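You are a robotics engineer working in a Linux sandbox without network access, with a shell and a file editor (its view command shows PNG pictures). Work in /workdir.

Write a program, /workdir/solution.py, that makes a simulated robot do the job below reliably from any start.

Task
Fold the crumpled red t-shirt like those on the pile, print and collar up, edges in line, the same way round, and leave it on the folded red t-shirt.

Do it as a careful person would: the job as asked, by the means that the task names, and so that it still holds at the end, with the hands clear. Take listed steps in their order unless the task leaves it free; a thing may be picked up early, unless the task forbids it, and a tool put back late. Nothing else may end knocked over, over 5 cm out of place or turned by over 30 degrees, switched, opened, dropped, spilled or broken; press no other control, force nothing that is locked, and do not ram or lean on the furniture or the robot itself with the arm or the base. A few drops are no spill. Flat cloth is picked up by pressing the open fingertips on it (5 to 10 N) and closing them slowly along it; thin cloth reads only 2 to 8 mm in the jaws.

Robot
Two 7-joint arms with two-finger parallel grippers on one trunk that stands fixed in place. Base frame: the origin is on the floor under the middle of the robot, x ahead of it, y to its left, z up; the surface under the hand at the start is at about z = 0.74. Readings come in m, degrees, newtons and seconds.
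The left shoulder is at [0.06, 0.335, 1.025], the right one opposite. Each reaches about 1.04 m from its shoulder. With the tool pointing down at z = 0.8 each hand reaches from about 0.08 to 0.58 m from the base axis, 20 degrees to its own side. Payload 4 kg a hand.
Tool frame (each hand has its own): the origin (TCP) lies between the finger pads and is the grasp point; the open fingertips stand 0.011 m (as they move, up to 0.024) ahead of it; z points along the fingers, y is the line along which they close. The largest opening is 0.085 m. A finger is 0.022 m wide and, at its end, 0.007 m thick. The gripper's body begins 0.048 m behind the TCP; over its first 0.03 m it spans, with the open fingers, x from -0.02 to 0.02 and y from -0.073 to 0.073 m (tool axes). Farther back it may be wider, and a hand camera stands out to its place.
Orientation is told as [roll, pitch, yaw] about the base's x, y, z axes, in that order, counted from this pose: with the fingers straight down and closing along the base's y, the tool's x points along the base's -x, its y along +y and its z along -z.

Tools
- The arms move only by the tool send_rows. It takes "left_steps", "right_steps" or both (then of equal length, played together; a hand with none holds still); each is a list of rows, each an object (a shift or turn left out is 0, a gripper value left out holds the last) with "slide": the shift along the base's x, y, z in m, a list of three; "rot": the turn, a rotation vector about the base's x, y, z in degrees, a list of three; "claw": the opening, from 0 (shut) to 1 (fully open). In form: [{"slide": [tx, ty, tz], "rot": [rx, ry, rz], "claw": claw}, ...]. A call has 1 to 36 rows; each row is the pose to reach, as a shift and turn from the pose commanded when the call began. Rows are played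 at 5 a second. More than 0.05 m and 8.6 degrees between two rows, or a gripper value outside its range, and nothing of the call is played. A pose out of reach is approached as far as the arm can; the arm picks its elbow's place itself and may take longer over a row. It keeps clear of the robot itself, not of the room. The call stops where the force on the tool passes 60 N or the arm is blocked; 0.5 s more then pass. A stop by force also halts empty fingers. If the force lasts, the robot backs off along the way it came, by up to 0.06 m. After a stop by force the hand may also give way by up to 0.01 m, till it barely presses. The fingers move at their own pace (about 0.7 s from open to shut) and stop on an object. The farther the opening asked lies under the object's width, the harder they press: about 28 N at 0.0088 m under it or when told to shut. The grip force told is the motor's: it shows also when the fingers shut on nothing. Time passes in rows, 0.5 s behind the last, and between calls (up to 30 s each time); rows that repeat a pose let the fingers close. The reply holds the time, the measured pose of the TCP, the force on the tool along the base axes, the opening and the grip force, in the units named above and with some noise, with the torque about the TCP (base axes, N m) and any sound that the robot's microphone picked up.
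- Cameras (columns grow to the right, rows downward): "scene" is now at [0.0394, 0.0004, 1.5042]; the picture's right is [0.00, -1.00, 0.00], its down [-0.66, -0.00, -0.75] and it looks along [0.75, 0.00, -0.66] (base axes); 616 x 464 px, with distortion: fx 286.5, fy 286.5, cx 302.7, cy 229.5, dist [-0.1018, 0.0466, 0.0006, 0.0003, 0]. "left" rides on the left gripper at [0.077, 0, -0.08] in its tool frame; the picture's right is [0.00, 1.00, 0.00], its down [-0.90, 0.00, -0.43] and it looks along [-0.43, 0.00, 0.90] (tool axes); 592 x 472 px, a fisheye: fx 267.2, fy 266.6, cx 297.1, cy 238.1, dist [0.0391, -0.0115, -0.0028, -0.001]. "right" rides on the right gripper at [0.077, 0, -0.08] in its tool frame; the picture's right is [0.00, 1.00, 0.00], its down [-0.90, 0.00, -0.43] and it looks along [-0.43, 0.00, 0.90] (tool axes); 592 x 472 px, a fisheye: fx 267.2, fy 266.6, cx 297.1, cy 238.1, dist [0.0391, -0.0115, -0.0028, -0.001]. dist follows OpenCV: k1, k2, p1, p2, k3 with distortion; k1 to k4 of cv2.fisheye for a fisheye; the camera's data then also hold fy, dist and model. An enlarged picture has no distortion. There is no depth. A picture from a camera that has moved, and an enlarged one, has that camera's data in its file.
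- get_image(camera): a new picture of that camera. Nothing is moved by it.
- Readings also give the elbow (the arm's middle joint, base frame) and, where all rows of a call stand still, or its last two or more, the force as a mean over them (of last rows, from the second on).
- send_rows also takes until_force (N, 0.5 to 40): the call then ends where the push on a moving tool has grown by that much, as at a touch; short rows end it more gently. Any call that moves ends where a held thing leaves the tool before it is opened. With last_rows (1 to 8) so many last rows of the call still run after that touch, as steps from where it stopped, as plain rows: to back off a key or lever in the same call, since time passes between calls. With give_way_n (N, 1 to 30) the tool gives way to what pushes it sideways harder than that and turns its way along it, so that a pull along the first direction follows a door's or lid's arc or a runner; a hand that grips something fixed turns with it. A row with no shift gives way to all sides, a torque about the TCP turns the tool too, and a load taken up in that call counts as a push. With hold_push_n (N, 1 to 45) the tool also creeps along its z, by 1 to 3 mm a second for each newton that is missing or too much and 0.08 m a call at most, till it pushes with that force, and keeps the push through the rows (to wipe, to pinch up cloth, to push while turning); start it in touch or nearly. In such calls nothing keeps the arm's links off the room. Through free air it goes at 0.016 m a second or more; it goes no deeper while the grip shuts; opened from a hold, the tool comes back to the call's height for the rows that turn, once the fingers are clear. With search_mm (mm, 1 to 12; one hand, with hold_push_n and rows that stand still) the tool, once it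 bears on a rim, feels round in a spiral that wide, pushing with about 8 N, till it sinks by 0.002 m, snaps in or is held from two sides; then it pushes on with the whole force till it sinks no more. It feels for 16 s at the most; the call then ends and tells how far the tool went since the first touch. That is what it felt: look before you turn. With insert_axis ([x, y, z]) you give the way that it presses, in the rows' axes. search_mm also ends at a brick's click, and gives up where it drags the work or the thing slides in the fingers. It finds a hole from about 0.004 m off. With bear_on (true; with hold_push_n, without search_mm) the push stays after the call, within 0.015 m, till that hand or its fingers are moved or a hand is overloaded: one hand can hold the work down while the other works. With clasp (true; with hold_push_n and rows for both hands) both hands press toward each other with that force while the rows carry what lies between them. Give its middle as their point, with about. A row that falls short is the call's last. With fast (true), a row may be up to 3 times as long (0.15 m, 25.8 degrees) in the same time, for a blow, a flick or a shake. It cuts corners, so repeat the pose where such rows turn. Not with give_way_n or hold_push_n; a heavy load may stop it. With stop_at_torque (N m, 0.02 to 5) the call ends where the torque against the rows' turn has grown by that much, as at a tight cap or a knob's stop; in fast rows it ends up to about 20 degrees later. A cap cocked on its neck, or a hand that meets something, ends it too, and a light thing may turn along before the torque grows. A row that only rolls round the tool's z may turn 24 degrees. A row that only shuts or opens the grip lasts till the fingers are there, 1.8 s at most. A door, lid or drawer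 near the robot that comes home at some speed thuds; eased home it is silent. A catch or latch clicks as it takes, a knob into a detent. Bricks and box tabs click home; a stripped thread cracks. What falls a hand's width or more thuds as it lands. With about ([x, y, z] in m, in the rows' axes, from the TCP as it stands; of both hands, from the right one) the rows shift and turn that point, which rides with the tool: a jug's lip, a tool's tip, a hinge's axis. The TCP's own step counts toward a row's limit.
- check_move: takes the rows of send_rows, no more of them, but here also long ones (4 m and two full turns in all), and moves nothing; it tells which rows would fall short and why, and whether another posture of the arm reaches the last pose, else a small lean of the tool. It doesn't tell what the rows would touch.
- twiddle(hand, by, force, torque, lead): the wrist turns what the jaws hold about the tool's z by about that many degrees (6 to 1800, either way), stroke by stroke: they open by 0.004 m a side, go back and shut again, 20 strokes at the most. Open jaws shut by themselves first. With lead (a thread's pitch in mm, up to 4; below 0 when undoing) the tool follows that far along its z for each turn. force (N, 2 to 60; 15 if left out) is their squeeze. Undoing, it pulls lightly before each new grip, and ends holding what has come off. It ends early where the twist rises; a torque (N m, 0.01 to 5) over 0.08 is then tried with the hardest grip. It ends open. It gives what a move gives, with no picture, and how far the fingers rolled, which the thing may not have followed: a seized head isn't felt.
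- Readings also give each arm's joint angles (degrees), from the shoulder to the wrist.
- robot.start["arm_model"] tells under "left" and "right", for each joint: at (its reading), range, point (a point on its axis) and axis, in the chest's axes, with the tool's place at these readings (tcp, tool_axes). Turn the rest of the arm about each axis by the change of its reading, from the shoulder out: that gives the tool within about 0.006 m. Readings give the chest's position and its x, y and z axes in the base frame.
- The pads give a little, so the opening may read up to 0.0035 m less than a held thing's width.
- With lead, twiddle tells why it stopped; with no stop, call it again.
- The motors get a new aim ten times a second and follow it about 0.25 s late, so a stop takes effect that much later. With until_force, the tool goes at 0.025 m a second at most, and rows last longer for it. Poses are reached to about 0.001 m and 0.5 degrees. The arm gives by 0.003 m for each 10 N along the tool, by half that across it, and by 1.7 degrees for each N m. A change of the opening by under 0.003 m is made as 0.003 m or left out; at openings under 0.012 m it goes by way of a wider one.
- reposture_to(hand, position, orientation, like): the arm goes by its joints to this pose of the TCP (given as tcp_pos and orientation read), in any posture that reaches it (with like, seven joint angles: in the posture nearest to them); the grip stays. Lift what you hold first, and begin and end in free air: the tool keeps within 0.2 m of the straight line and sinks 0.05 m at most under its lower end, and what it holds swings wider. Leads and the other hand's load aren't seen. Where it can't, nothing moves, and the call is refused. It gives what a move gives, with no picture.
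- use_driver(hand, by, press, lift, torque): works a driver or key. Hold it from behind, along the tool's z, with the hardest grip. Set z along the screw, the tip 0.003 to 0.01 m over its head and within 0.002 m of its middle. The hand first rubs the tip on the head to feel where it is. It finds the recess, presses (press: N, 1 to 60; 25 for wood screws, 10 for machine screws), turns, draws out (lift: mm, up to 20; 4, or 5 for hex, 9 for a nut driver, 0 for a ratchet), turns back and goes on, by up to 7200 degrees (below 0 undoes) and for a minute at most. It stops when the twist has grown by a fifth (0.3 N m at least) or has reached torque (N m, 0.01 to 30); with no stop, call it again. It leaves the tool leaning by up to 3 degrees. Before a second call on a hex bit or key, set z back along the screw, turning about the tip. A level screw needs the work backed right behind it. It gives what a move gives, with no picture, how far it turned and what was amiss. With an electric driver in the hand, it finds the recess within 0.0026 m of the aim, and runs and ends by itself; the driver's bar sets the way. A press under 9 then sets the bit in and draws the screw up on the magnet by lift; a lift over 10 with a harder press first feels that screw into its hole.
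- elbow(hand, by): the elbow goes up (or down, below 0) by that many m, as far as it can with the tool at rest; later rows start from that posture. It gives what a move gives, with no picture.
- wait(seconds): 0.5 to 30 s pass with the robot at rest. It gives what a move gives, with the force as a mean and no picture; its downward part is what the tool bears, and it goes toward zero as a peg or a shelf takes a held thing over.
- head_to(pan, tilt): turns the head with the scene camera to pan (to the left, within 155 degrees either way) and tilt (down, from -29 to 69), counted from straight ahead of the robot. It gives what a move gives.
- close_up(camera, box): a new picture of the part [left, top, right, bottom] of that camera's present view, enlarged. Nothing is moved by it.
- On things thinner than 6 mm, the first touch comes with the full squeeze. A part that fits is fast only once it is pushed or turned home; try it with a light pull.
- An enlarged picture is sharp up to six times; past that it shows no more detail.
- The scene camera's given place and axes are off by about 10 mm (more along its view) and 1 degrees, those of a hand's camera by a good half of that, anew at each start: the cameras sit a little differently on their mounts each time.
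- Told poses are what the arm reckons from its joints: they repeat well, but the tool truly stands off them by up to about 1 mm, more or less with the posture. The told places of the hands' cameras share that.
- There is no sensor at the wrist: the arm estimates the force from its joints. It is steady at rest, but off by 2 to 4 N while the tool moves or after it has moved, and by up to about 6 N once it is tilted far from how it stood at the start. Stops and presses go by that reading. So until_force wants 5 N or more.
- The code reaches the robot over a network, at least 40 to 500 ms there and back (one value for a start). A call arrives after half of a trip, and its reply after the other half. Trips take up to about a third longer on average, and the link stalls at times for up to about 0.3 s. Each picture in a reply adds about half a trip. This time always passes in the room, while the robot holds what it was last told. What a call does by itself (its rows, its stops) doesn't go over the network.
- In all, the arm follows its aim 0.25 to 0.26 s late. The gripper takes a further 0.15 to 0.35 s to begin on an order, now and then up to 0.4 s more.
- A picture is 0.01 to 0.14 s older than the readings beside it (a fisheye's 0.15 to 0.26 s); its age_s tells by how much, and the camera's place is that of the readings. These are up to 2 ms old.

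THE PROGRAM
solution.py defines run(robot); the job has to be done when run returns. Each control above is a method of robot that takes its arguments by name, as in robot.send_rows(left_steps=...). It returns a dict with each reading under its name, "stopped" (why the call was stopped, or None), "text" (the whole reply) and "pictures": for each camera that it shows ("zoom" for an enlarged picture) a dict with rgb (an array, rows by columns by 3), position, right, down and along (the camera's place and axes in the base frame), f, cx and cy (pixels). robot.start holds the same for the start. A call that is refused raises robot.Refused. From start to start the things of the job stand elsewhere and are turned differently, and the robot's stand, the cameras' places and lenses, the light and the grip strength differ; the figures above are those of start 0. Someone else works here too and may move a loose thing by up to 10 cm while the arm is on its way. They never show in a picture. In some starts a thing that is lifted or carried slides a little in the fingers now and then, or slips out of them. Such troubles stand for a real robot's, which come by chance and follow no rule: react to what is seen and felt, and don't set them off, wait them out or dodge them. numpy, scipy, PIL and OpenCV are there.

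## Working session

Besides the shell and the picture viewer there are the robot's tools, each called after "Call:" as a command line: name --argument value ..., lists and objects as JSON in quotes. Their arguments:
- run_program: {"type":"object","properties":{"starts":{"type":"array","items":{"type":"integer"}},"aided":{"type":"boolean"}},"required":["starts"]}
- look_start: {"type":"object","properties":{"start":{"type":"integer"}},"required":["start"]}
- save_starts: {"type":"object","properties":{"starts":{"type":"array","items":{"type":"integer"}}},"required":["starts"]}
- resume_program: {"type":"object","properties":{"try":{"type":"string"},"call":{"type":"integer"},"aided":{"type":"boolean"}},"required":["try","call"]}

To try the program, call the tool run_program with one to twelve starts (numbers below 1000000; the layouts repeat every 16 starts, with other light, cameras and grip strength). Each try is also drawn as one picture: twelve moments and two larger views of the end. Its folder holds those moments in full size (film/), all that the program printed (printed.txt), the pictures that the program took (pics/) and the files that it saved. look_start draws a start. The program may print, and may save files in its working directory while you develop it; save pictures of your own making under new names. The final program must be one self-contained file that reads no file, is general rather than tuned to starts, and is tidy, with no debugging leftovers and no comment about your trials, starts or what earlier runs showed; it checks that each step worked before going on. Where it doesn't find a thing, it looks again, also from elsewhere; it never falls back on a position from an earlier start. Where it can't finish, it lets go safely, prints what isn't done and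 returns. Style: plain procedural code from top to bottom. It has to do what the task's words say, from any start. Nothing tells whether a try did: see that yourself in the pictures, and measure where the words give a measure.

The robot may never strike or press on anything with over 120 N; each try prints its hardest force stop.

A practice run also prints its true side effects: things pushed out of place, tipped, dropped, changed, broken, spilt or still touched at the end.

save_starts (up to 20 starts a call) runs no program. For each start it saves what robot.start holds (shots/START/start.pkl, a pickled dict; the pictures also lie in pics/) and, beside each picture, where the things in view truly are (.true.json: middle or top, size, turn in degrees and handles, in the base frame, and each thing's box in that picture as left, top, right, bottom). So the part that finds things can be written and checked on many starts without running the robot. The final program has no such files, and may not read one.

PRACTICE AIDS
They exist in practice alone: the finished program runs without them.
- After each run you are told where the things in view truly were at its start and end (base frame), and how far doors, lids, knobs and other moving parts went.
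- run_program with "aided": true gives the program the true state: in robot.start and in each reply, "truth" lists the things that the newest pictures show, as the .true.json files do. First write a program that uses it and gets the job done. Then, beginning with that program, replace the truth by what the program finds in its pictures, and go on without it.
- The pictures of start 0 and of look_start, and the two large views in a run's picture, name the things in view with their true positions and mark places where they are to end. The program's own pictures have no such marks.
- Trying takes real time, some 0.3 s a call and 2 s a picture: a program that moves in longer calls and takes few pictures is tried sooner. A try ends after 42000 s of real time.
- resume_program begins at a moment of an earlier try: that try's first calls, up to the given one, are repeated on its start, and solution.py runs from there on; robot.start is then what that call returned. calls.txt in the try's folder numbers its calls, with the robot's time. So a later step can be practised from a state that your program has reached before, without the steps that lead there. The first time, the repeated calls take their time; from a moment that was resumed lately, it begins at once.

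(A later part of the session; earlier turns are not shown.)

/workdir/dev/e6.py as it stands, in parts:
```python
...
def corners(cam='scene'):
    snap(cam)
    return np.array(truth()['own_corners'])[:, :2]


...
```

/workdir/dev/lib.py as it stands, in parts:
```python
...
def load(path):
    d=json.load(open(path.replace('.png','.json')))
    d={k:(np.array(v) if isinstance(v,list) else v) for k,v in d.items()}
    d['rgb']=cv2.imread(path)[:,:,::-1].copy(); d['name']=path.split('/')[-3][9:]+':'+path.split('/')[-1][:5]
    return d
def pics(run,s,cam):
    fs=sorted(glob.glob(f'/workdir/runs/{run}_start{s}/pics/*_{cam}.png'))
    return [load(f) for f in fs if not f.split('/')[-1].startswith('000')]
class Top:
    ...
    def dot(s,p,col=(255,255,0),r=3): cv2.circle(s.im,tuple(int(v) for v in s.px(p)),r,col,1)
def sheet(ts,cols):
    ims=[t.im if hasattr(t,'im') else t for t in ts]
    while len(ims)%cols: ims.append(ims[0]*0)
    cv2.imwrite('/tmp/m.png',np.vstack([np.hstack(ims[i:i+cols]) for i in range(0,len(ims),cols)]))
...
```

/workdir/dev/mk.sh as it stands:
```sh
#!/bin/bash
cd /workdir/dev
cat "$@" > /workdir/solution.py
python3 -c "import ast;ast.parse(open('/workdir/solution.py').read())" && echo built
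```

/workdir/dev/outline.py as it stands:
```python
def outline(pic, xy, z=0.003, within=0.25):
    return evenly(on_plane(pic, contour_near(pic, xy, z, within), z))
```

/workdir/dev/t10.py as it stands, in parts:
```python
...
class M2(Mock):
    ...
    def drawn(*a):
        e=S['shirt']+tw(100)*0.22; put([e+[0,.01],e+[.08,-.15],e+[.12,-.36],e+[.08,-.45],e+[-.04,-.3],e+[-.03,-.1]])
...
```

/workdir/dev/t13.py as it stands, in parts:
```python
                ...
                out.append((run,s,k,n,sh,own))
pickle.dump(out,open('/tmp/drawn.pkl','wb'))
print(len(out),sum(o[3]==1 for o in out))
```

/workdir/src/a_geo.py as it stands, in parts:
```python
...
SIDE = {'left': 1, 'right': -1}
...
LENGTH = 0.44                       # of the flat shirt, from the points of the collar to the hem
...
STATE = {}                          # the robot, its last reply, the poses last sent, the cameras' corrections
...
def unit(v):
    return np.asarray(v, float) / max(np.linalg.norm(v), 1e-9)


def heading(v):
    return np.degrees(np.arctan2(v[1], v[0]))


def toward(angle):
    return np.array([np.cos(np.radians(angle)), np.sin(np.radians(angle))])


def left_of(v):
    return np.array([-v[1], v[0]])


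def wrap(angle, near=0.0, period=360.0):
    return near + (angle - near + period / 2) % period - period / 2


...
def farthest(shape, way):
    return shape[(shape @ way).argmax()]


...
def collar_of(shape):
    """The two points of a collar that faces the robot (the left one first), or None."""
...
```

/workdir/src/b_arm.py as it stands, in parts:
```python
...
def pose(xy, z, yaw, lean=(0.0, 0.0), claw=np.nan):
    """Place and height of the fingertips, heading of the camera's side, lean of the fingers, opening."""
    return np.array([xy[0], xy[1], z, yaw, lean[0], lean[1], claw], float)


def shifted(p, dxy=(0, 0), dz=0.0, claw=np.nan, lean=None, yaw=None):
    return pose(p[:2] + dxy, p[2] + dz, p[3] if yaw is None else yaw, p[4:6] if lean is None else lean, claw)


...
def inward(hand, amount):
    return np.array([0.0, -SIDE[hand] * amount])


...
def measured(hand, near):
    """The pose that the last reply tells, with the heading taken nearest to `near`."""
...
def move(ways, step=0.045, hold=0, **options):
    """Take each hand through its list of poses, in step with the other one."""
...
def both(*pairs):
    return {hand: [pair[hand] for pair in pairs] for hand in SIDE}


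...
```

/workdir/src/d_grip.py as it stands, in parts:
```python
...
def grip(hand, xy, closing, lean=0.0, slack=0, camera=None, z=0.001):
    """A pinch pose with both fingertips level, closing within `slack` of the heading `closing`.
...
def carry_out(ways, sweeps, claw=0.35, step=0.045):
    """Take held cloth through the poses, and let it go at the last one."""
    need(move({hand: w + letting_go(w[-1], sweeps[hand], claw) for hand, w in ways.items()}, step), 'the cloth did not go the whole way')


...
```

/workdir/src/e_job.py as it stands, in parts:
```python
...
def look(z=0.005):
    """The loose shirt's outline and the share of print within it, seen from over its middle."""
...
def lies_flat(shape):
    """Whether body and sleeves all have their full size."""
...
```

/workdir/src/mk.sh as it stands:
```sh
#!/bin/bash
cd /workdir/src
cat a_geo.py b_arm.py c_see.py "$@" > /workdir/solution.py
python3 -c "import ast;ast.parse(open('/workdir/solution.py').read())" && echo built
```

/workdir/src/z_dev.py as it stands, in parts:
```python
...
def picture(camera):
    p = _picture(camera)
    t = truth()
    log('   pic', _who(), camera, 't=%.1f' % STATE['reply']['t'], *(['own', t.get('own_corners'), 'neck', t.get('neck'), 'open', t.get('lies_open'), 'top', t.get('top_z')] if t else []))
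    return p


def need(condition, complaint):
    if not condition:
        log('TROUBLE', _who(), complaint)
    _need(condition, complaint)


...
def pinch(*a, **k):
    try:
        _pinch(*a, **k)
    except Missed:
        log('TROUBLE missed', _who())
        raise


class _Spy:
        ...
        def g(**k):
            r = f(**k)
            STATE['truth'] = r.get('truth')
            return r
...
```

View /tmp/m.png

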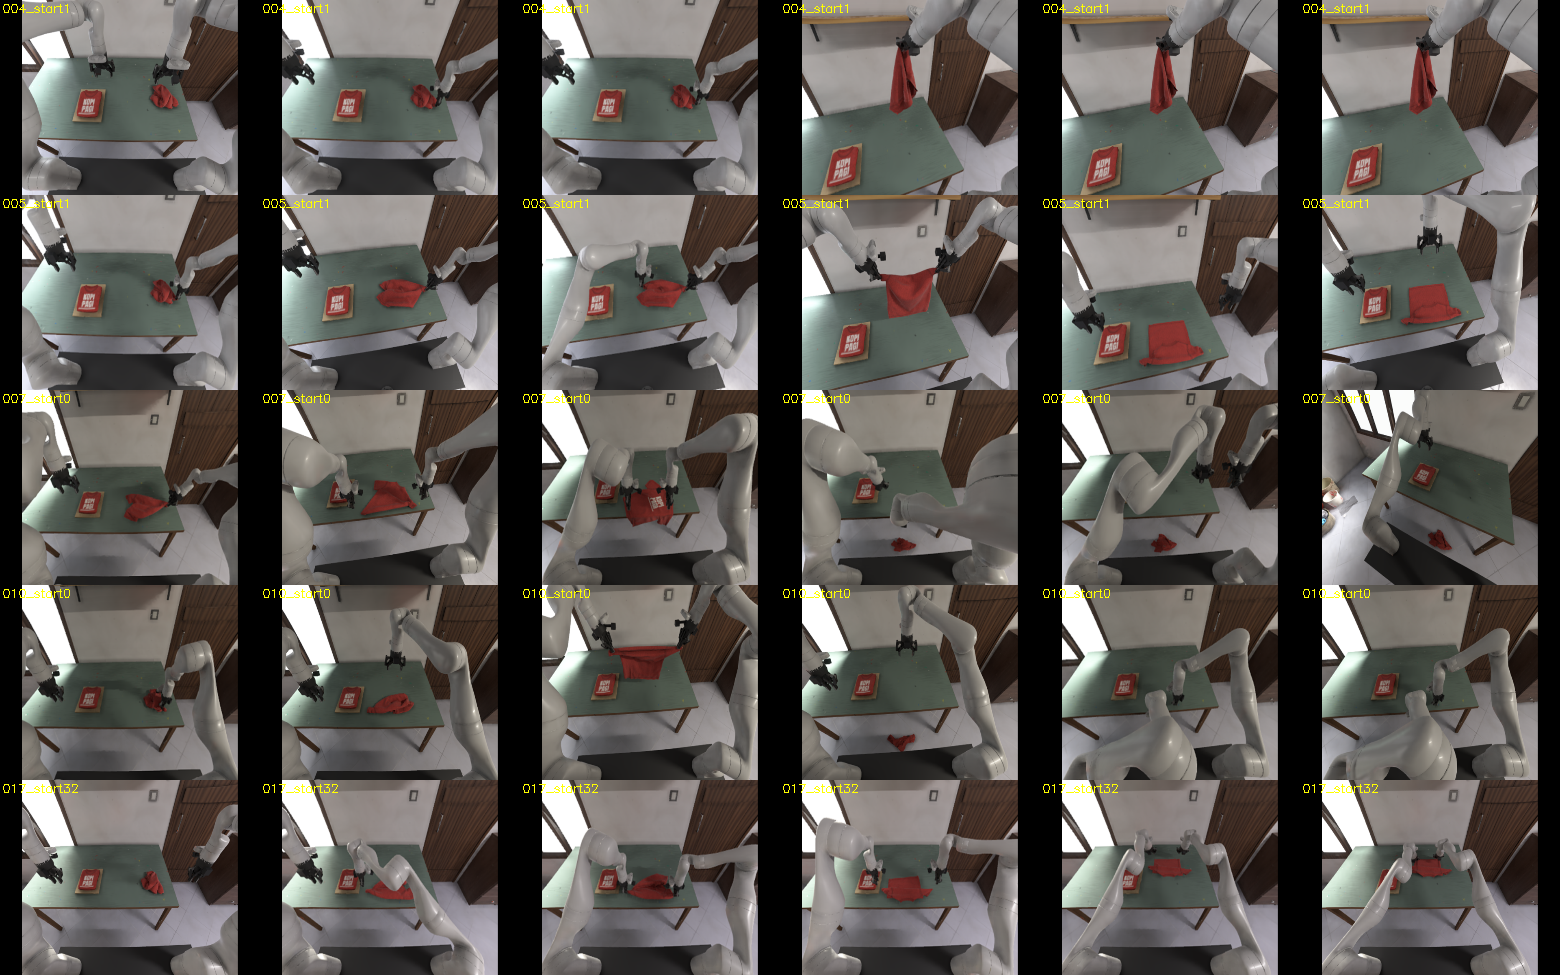

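```bash
cd /workdir; cat src/x_d.py; head -26 runs/023_start82/calls.txt | tr '\n' ';'; grep -n "t=" runs/023_start82/log.txt | grep pic | cut -c1-60 | head -6
```

```text
def run(robot):
    STATE.update(robot=robot, reply=robot.start, fix={})
    for hand, s in SIDE.items():
        STATE[hand] = measured(hand, 0)
    collar = np.array([0.29, -0.08])
    shirt = collar + (0.33, 0)
    pull_collar(outline(calibrate('right', shirt), shirt, 0.005), collar[1], collar[0])
    shirt = collar + (0.2, 0)
    survey_flat(view('right', shirt + (0.02, 0)), shirt)
1 2.8 s send_rows;2 4.0 s head_to;3 4.1 s get_image;4 5.9 s send_rows;5 6.0 s get_image;6 7.1 s send_rows;7 7.1 s get_image;8 10.0 s send_rows;9 17.8 s send_rows;10 23.6 s send_rows;11 31.2 s send_rows;12 33.3 s send_rows;13 33.4 s get_image;14 35.9 s send_rows;15 44.2 s send_rows;16 48.6 s send_rows;17 54.6 s send_rows;18 57.0 s send_rows;19 57.1 s get_image;20 59.7 s send_rows;21 68.7 s send_rows;22 73.7 s send_rows;23 79.7 s send_rows;24 81.6 s send_rows;25 81.7 s get_image;26 84.3 s send_rows;3:   pic find_shirts scene t=2.8 own [[0.545, -0.358, 0.741]
5:   pic view<choose_place right t=5.9 own [[0.545, -0.358, 
8:   pic view<look<lay_flat right t=7.1 own [[0.545, -0.358,
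15:   pic view<look<lay_flat right t=33.3 own [[0.503, -0.14
23:   pic view<look<lay_flat right t=57.0 own [[0.63, -0.088
31:   pic view<look<lay_flat right t=81.6 own [[0.658, 0.126
```

```bash
cd /workdir/src; cp e_job.py ../dev/e_job_023.py; cat > x_e.py <<'EOF'


def hang(corners, deeper):
    """Hang the shirt from the corners of its hem, so that all folds drop out, and trail it down away from the robot."""
    across = unit(corners[0] - corners[1])
    bite = 0.022 + deeper
    grips = {hand: grip(hand, c - s * across * bite + left_of(across) * 0.018, heading(across), slack=20, camera=0) for (hand, s), c in zip(SIDE.items(), corners)}
    pinch(grips, (bite + 0.009) / 0.085, {hand: s * across for hand, s in SIDE.items()})
    x, y = STATE['place']
    STATE['shirt'] = np.array([x + LENGTH / 2, y])

    def at(dx, z, lean=0.0):
        return {hand: pose((x + dx, y + s * (0.153 - bite)), z, 0, inward(hand, lean)) for hand, s in SIDE.items()}
    need(move(both(at(min(g[0] for g in grips.values()) - x - 0.04, 0.12), at(0.15, 0.44, 15), at(-0.02, 0.47, 20)), hold=3), 'the shirt slipped')
    picture('scene')
    carry_out(both(at(0.03, 0.42, 20), at(0.1, 0.355, 15), at(0.3, 0.13, 5), at(0.39, 0.035), at(LENGTH - 0.018, 0.004)), {hand: inward(hand, -0.02) for hand in SIDE})


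def run(robot):
    STATE.update(robot=robot, reply=robot.start, fix={}, place=np.array([0.34, -0.085]), shirt=np.array([0.6, -0.09]), pile=np.array([0.516, 0.32]))
    for hand, s in SIDE.items():
        STATE[hand] = measured(hand, 0)
    shape = look()[0]
    band = shape[shape[:, 0] > shape[:, 0].max() - 0.06]
    hang((farthest(band, (1, 1)), farthest(band, (1, -1))), 0)
    lies_flat(look()[0]) if collar_of(look()[0]) else None
EOF
./../src/mk.sh d_grip.py e_job.py x_e.py z_dev.py 2>/dev/null || ../dev/mk.sh d_grip.py e_job.py x_e.py z_dev.py; ls . ..
```

```text
built
.:
a_geo.py
b_arm.py
c_see.py
d_grip.py
e_job.py
mk.sh
v.py
x_d.py
x_e.py
x_survey.py
z_dev.py

..:
dev
pics
runs
shots
solution.py
src
start0
```

Call:
resume_program --try "023_start82" --call 24 --aided true

```text
start 82: the program ran to its end; ended at 102 s after 11 calls; force stops 0; side effects: none; picture: runs/024_start82/film.png
truly, at the start (base frame, m): red pile top [0.516, 0.32, 0.794], turned -90.0 degrees; red t-shirt middle [0.543, -0.339, 0.766], its own corners (two of the hem, then the upper outer ends) [[0.545, -0.358, 0.741], [0.583, -0.303, 0.741], [0.606, -0.268, 0.745], [0.505, -0.43, 0.741]], the middle of its top edge [0.648, -0.29, 0.741], 24% lying open; folded red t-shirt middle [0.511, 0.315, 0.783], turned -89.0 degrees; folded red t-shirt middle [0.521, 0.319, 0.762], turned -91.0 degrees; shirt board middle [0.516, 0.32, 0.746], turned -90.0 degrees
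truly, at the end (base frame, m): red pile top [0.516, 0.32, 0.794], turned -90.0 degrees; red t-shirt middle [0.563, -0.094, 0.746], its own corners (two of the hem, then the upper outer ends) [[0.775, 0.058, 0.748], [0.769, -0.231, 0.743], [0.465, -0.25, 0.748], [0.467, 0.077, 0.743]], the middle of its top edge [0.376, -0.1, 0.746], 86% lying open; folded red t-shirt middle [0.511, 0.315, 0.783], turned -89.0 degrees; folded red t-shirt middle [0.521, 0.319, 0.762], turned -91.0 degrees; shirt board middle [0.516, 0.32, 0.746], turned -90.0 degrees
```

```bash
cd /workdir/dev; sed -e 's/Fz=[-0-9.]* //g' ../runs/024_start82/log.txt | grep -v "^   pic" | cut -c1-220; cat > vw.py <<'EOF'
"""vw.py RUN start size W idxs: top views in a row, with the scene pictures and film frames asked for."""
exec(open('/workdir/dev/lib.py').read())
run,s,size,W=sys.argv[1],sys.argv[2],float(sys.argv[3]),int(sys.argv[4]); ts=[]
for a in sys.argv[6:]:
    if a[0]=='s': ts.append(cv2.resize(pics(run,s,'scene')[int(a[1:])]['rgb'][:,76:540,::-1],(W,W)))
    elif a[0]=='f':
        im=cv2.imread(sorted(glob.glob(f'/workdir/runs/{run}_start{s}/film/*'))[int(a[1:])]); h,w=im.shape[:2]
        ts.append(cv2.resize(im[:,(w-h)//2:(w+h)//2],(W,W)))
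    else:
        p=pics(run,s,'left' if a[0]=='l' else 'right')[int(a.lstrip('l'))]; z=0.065 if a[0]=='l' else 0.005
        sh=outline(p,p['position'][:2]-[0.05,0],z,0.35); ts.append(Top(p,(sh.max(0)+sh.min(0))/2,0.34 if a[0]=='l' else size,W,z))
sheet(ts,int(sys.argv[5]))
EOF
python3 vw.py 024 82 0.6 450 3 0 s0 1
```

```text
[view<look] t=82.6 real=579  | r 0.622 -0.090 0.280 -0 0 -0 w=0.0848 q=35,47,38,40,-27,99,-12 | l 0.421 0.441 0.280 0 -0 -0 w=0.0360 q=38,20,76,97,-20,79,41
[pinch<pinch<hang] t=84.5 real=582  | l 0.645 0.114 0.062 9 -0 0 w=0.0307 q=43,64,58,63,-51,78,-2 | r 0.693 -0.168 0.061 9 -0 -0 w=0.0312 q=27,61,35,52,-31,74,10
[pinch<pinch<hang] t=87.1 real=602  | l 0.647 0.098 0.003 10 0 0 w=0.0029 q=44,68,56,63,-54,73,-2 | r 0.689 -0.150 0.003 9 0 0 w=0.0029 q=28,65,33,55,-32,67,10
[hang] t=91.6 real=637  | l 0.321 0.046 0.471 0 0 -20 w=0.0029 q=94,-1,61,76,-16,93,-36 | r 0.321 -0.216 0.470 0 0 20 w=0.0029 q=41,-8,33,82,-15,102,-12
[carry_out<hang] t=98.1 real=682  | l 0.762 0.069 0.097 -0 11 -4 w=0.0296 q=34,67,53,40,-51,75,-3 | r 0.763 -0.239 0.097 0 5 0 w=0.0296 q=18,64,37,39,-34,79,5
[view<look] t=101.0 real=684  | r 0.581 -0.085 0.280 -0 0 -0 w=0.0851 q=42,41,41,53,-26,93,-10 | l 0.421 0.440 0.281 0 -0 0 w=0.0355 q=38,19,74,97,-19,78,39
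[view<look] t=102.2 real=686  | r 0.602 -0.097 0.280 -0 0 -0 w=0.0851 q=38,43,41,48,-27,95,-10 | l 0.422 0.440 0.281 0 0 0 w=0.0355 q=38,19,74,97,-19,78,39
NOTE flat [0.373, -0.107] -177.022 [0.42, 0.41, 0.413] [0.33, 0.313, 0.308] [0.209, 0.198] area 0.134
```

View /tmp/m.png

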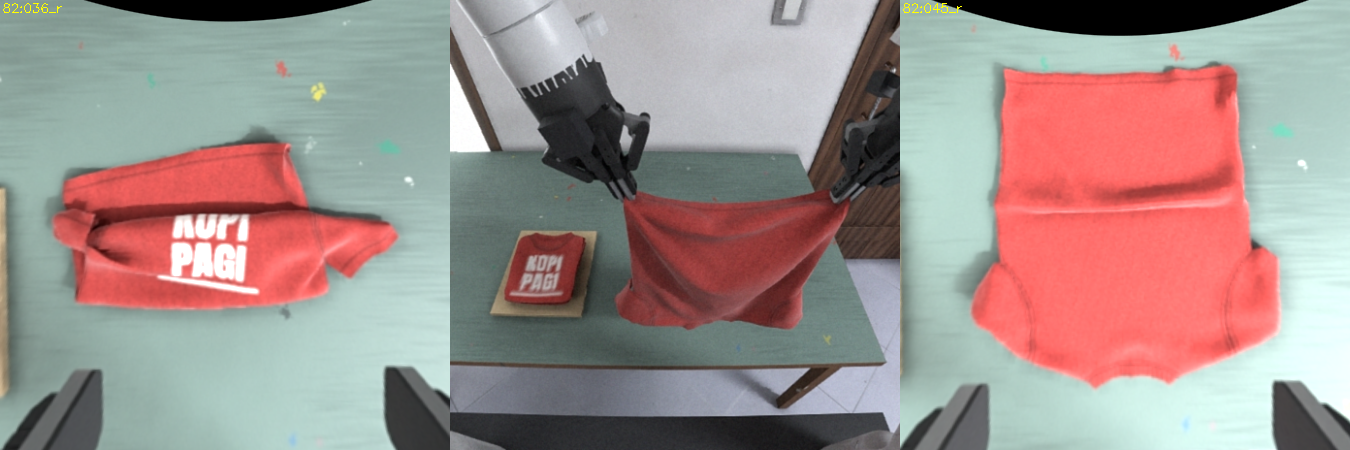

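```bash
cd /workdir/src; python3 - <<'EOF'
s=open('x_e.py').read()
a=s.index("    across = unit"); b=s.index("def run")
s=s[:a]+'''    across = unit(corners[0] - corners[1])
    out, bite = -left_of(across), 0.02 + deeper
    grips = {hand: grip(hand, c - s * across * 0.015 - out * bite, heading(out), slack=45, camera=90) for (hand, s), c in zip(SIDE.items(), corners)}
    pinch(grips, (bite + 0.011) / 0.085, dict.fromkeys(SIDE, out))
    x, y = STATE['place']
    STATE['shirt'] = np.array([x + LENGTH / 2, y])

    def at(dx, z, lean=0.0):
        return {hand: pose((x + dx, y + s * 0.142), z, wrap(90, grips[hand][3], 180), inward(hand, lean)) for hand, s in SIDE.items()}
    need(move(both({hand: shifted(g, (-0.04, 0), 0.12) for hand, g in grips.items()}, at(0.15, 0.44, 20), at(-0.06, 0.47, 25)), hold=3), 'the shirt slipped')
    picture('scene')
    carry_out(both(at(-0.02, 0.43, 25), at(0.1, 0.345, 20), at(0.3, 0.13, 15), at(0.39, 0.035, 15), at(LENGTH - 0.018, 0.006, 15)), dict.fromkeys(SIDE, (0.02, 0)))


'''+s[b:]
s=s.replace("lies_flat(look()[0]) if collar_of(look()[0]) else None","shape = look()[0]\n    lies_flat(shape) if collar_of(shape) else None")
open('x_e.py','w').write(s)
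EOF
./mk.sh d_grip.py e_job.py x_e.py z_dev.py
```

```text
built
```

Call:
resume_program --try "023_start82" --call 24 --aided true

```text
start 82: the program ran to its end; ended at 105 s after 9 calls; force stops 0; side effects: none; picture: runs/025_start82/film.png
truly, at the start (base frame, m): red pile top [0.516, 0.32, 0.794], turned -90.0 degrees; red t-shirt middle [0.543, -0.339, 0.766], its own corners (two of the hem, then the upper outer ends) [[0.545, -0.358, 0.741], [0.583, -0.303, 0.741], [0.606, -0.268, 0.745], [0.505, -0.43, 0.741]], the middle of its top edge [0.648, -0.29, 0.741], 24% lying open; folded red t-shirt middle [0.511, 0.315, 0.783], turned -89.0 degrees; folded red t-shirt middle [0.521, 0.319, 0.762], turned -91.0 degrees; shirt board middle [0.516, 0.32, 0.746], turned -90.0 degrees
truly, at the end (base frame, m): red pile top [0.516, 0.32, 0.794], turned -90.0 degrees; red t-shirt middle [0.552, -0.083, 0.745], its own corners (two of the hem, then the upper outer ends) [[0.768, 0.077, 0.742], [0.766, -0.227, 0.753], [0.465, -0.242, 0.748], [0.472, 0.058, 0.741]], the middle of its top edge [0.355, -0.084, 0.743], 90% lying open; folded red t-shirt middle [0.511, 0.315, 0.783], turned -89.0 degrees; folded red t-shirt middle [0.521, 0.319, 0.762], turned -91.0 degrees; shirt board middle [0.516, 0.32, 0.746], turned -90.0 degrees
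```

```bash
cd /workdir/dev; sed -e 's/Fz=[-0-9.]* //g' ../runs/025_start82/log.txt | grep -v "^   pic" | cut -c1-220; python3 vw.py 025 82 0.6 450 3 s0 f7 1
```

```text
[view<look] t=82.6 real=1  | r 0.622 -0.090 0.280 -0 0 -0 w=0.0848 q=35,47,38,40,-27,99,-12 | l 0.421 0.441 0.280 0 -0 -0 w=0.0360 q=38,20,76,97,-20,79,41
[pinch<pinch<hang] t=86.4 real=5  | l 0.660 0.106 0.060 100 0 0 w=0.0307 q=45,72,76,58,-68,88,-89 | r 0.704 -0.155 0.060 99 0 0 w=0.0312 q=5,64,-30,46,28,75,72
[pinch<pinch<hang] t=89.0 real=25  | l 0.644 0.104 0.003 100 0 -0 w=0.0024 q=48,76,75,65,-70,83,-86 | r 0.689 -0.157 0.005 99 0 0 w=0.0029 q=4,65,-29,55,29,65,69
[hang] t=93.8 real=63  | l 0.281 0.057 0.470 90 0 -25 w=0.0024 q=92,-13,45,85,-8,86,-136 | r 0.281 -0.226 0.470 90 0 25 w=0.0029 q=-58,-14,-32,87,-32,114,106
[carry_out<hang] t=101.1 real=118  | l 0.786 0.057 0.099 90 10 -19 w=0.0291 q=26,68,47,38,-62,76,-86 | r 0.786 -0.227 0.098 90 7 16 w=0.0296 q=-8,66,-33,36,15,72,82
[view<look] t=104.7 real=121  | r 0.582 -0.086 0.281 -0 0 -0 w=0.0851 q=46,44,53,53,-34,96,-6 | l 0.421 0.440 0.280 0 0 0 w=0.0352 q=-8,10,11,96,-2,74,19
NOTE flat [0.347, -0.09] -178.136 [0.443, 0.439, 0.441] [0.325, 0.323, 0.313] [0.192, 0.209] area 0.141
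```

View /tmp/m.png

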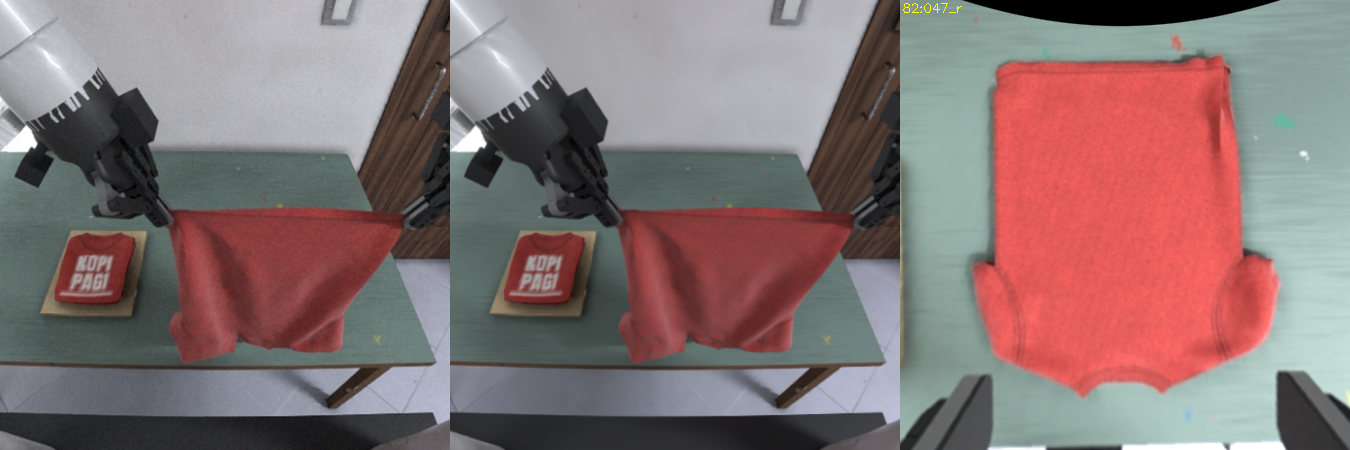

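```bash
cd /workdir/dev; cat > t14.py <<'EOF'
exec(open('/workdir/dev/lib.py').read())
import pickle
D=[o for o in pickle.load(open('/tmp/drawn.pkl','rb')) if o[3]==1]
for ang in (-95,-103,-110,-118,-126,-134):
    r=[]
    for run,s,k,n,sh,own in D:
        b=farthest(sh,toward(ang)); a=farthest(sh,toward(100))
        sl=own[2:,:2]; B=sl[np.linalg.norm(sl-a,axis=1).argmax()]
        d=np.linalg.norm(B-b); dh=np.linalg.norm(own[:2,:2]-b,axis=1).min()
        if d>0.035 or dh<d: r.append(f'{run}/{s}:{d:.3f}/{dh:.3f}')
    print(ang,len(r),' '.join(r))
ts=[]
for run,s,k,n,sh,own in D:
    p=pics(run,s,'right')[k]; c=farthest(sh,toward(-100))+[0.02,0.07]
    t=Top(p,c,0.26,150,0.008); t.im[:15]=0; cv2.putText(t.im,f'{run}/{s}',(2,12),0,0.42,(0,255,255),1)
    for q,col in zip(own,((255,0,0),(255,0,0),(0,255,0),(0,255,255))): t.dot(q,col,3)
    t.dot(farthest(sh,toward(-103)),(255,255,255),5); t.dot(farthest(sh,toward(-118)),(0,0,0),3)
    ts.append(t)
sheet(ts,10)
EOF
python3 t14.py
```

```text
-95 10 017/36:0.036/0.174 017/39:0.036/0.159 020/63:0.035/0.127 022/66:0.082/0.013 022/70:0.040/0.225 023/82:0.081/0.012 023/85:0.045/0.154 023/86:0.050/0.201 023/87:0.041/0.153 023/94:0.039/0.177
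-103 11 017/36:0.036/0.174 017/39:0.036/0.159 020/63:0.044/0.135 022/64:0.035/0.230 022/66:0.082/0.013 022/70:0.040/0.225 023/82:0.081/0.012 023/85:0.045/0.154 023/86:0.050/0.201 023/87:0.041/0.153 023/94:0.039/0.177
-110 10 017/36:0.037/0.176 017/39:0.036/0.159 020/63:0.057/0.146 022/64:0.035/0.230 022/66:0.063/0.015 022/70:0.040/0.225 023/85:0.045/0.154 023/86:0.051/0.202 023/87:0.042/0.154 023/94:0.039/0.177
-118 10 017/36:0.037/0.176 017/39:0.038/0.161 020/63:0.062/0.151 022/64:0.035/0.230 022/67:0.035/0.199 022/70:0.040/0.225 023/85:0.045/0.154 023/86:0.053/0.203 023/87:0.042/0.154 023/94:0.039/0.179
-126 12 017/36:0.037/0.176 017/39:0.039/0.161 020/54:0.037/0.147 020/63:0.075/0.160 022/64:0.035/0.230 022/67:0.035/0.199 022/69:0.079/0.181 022/70:0.040/0.225 023/85:0.047/0.168 023/86:0.053/0.203 023/87:0.060/0.180 023/94:0.039/0.179
-134 19 017/35:0.035/0.174 017/36:0.037/0.176 017/39:0.052/0.167 020/48:0.046/0.154 020/49:0.056/0.156 020/53:0.064/0.145 020/54:0.075/0.175 020/60:0.055/0.152 020/63:0.075/0.160 022/64:0.035/0.230 022/67:0.035/0.199 022/69:0.103/0.193 022/70:0.040/0.225 022/78:0.060/0.151 023/82:0.035/0.097 023/85:0.050/0.171 023/86:0.053/0.203 023/87:0.064/0.183 023/94:0.040/0.180
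```

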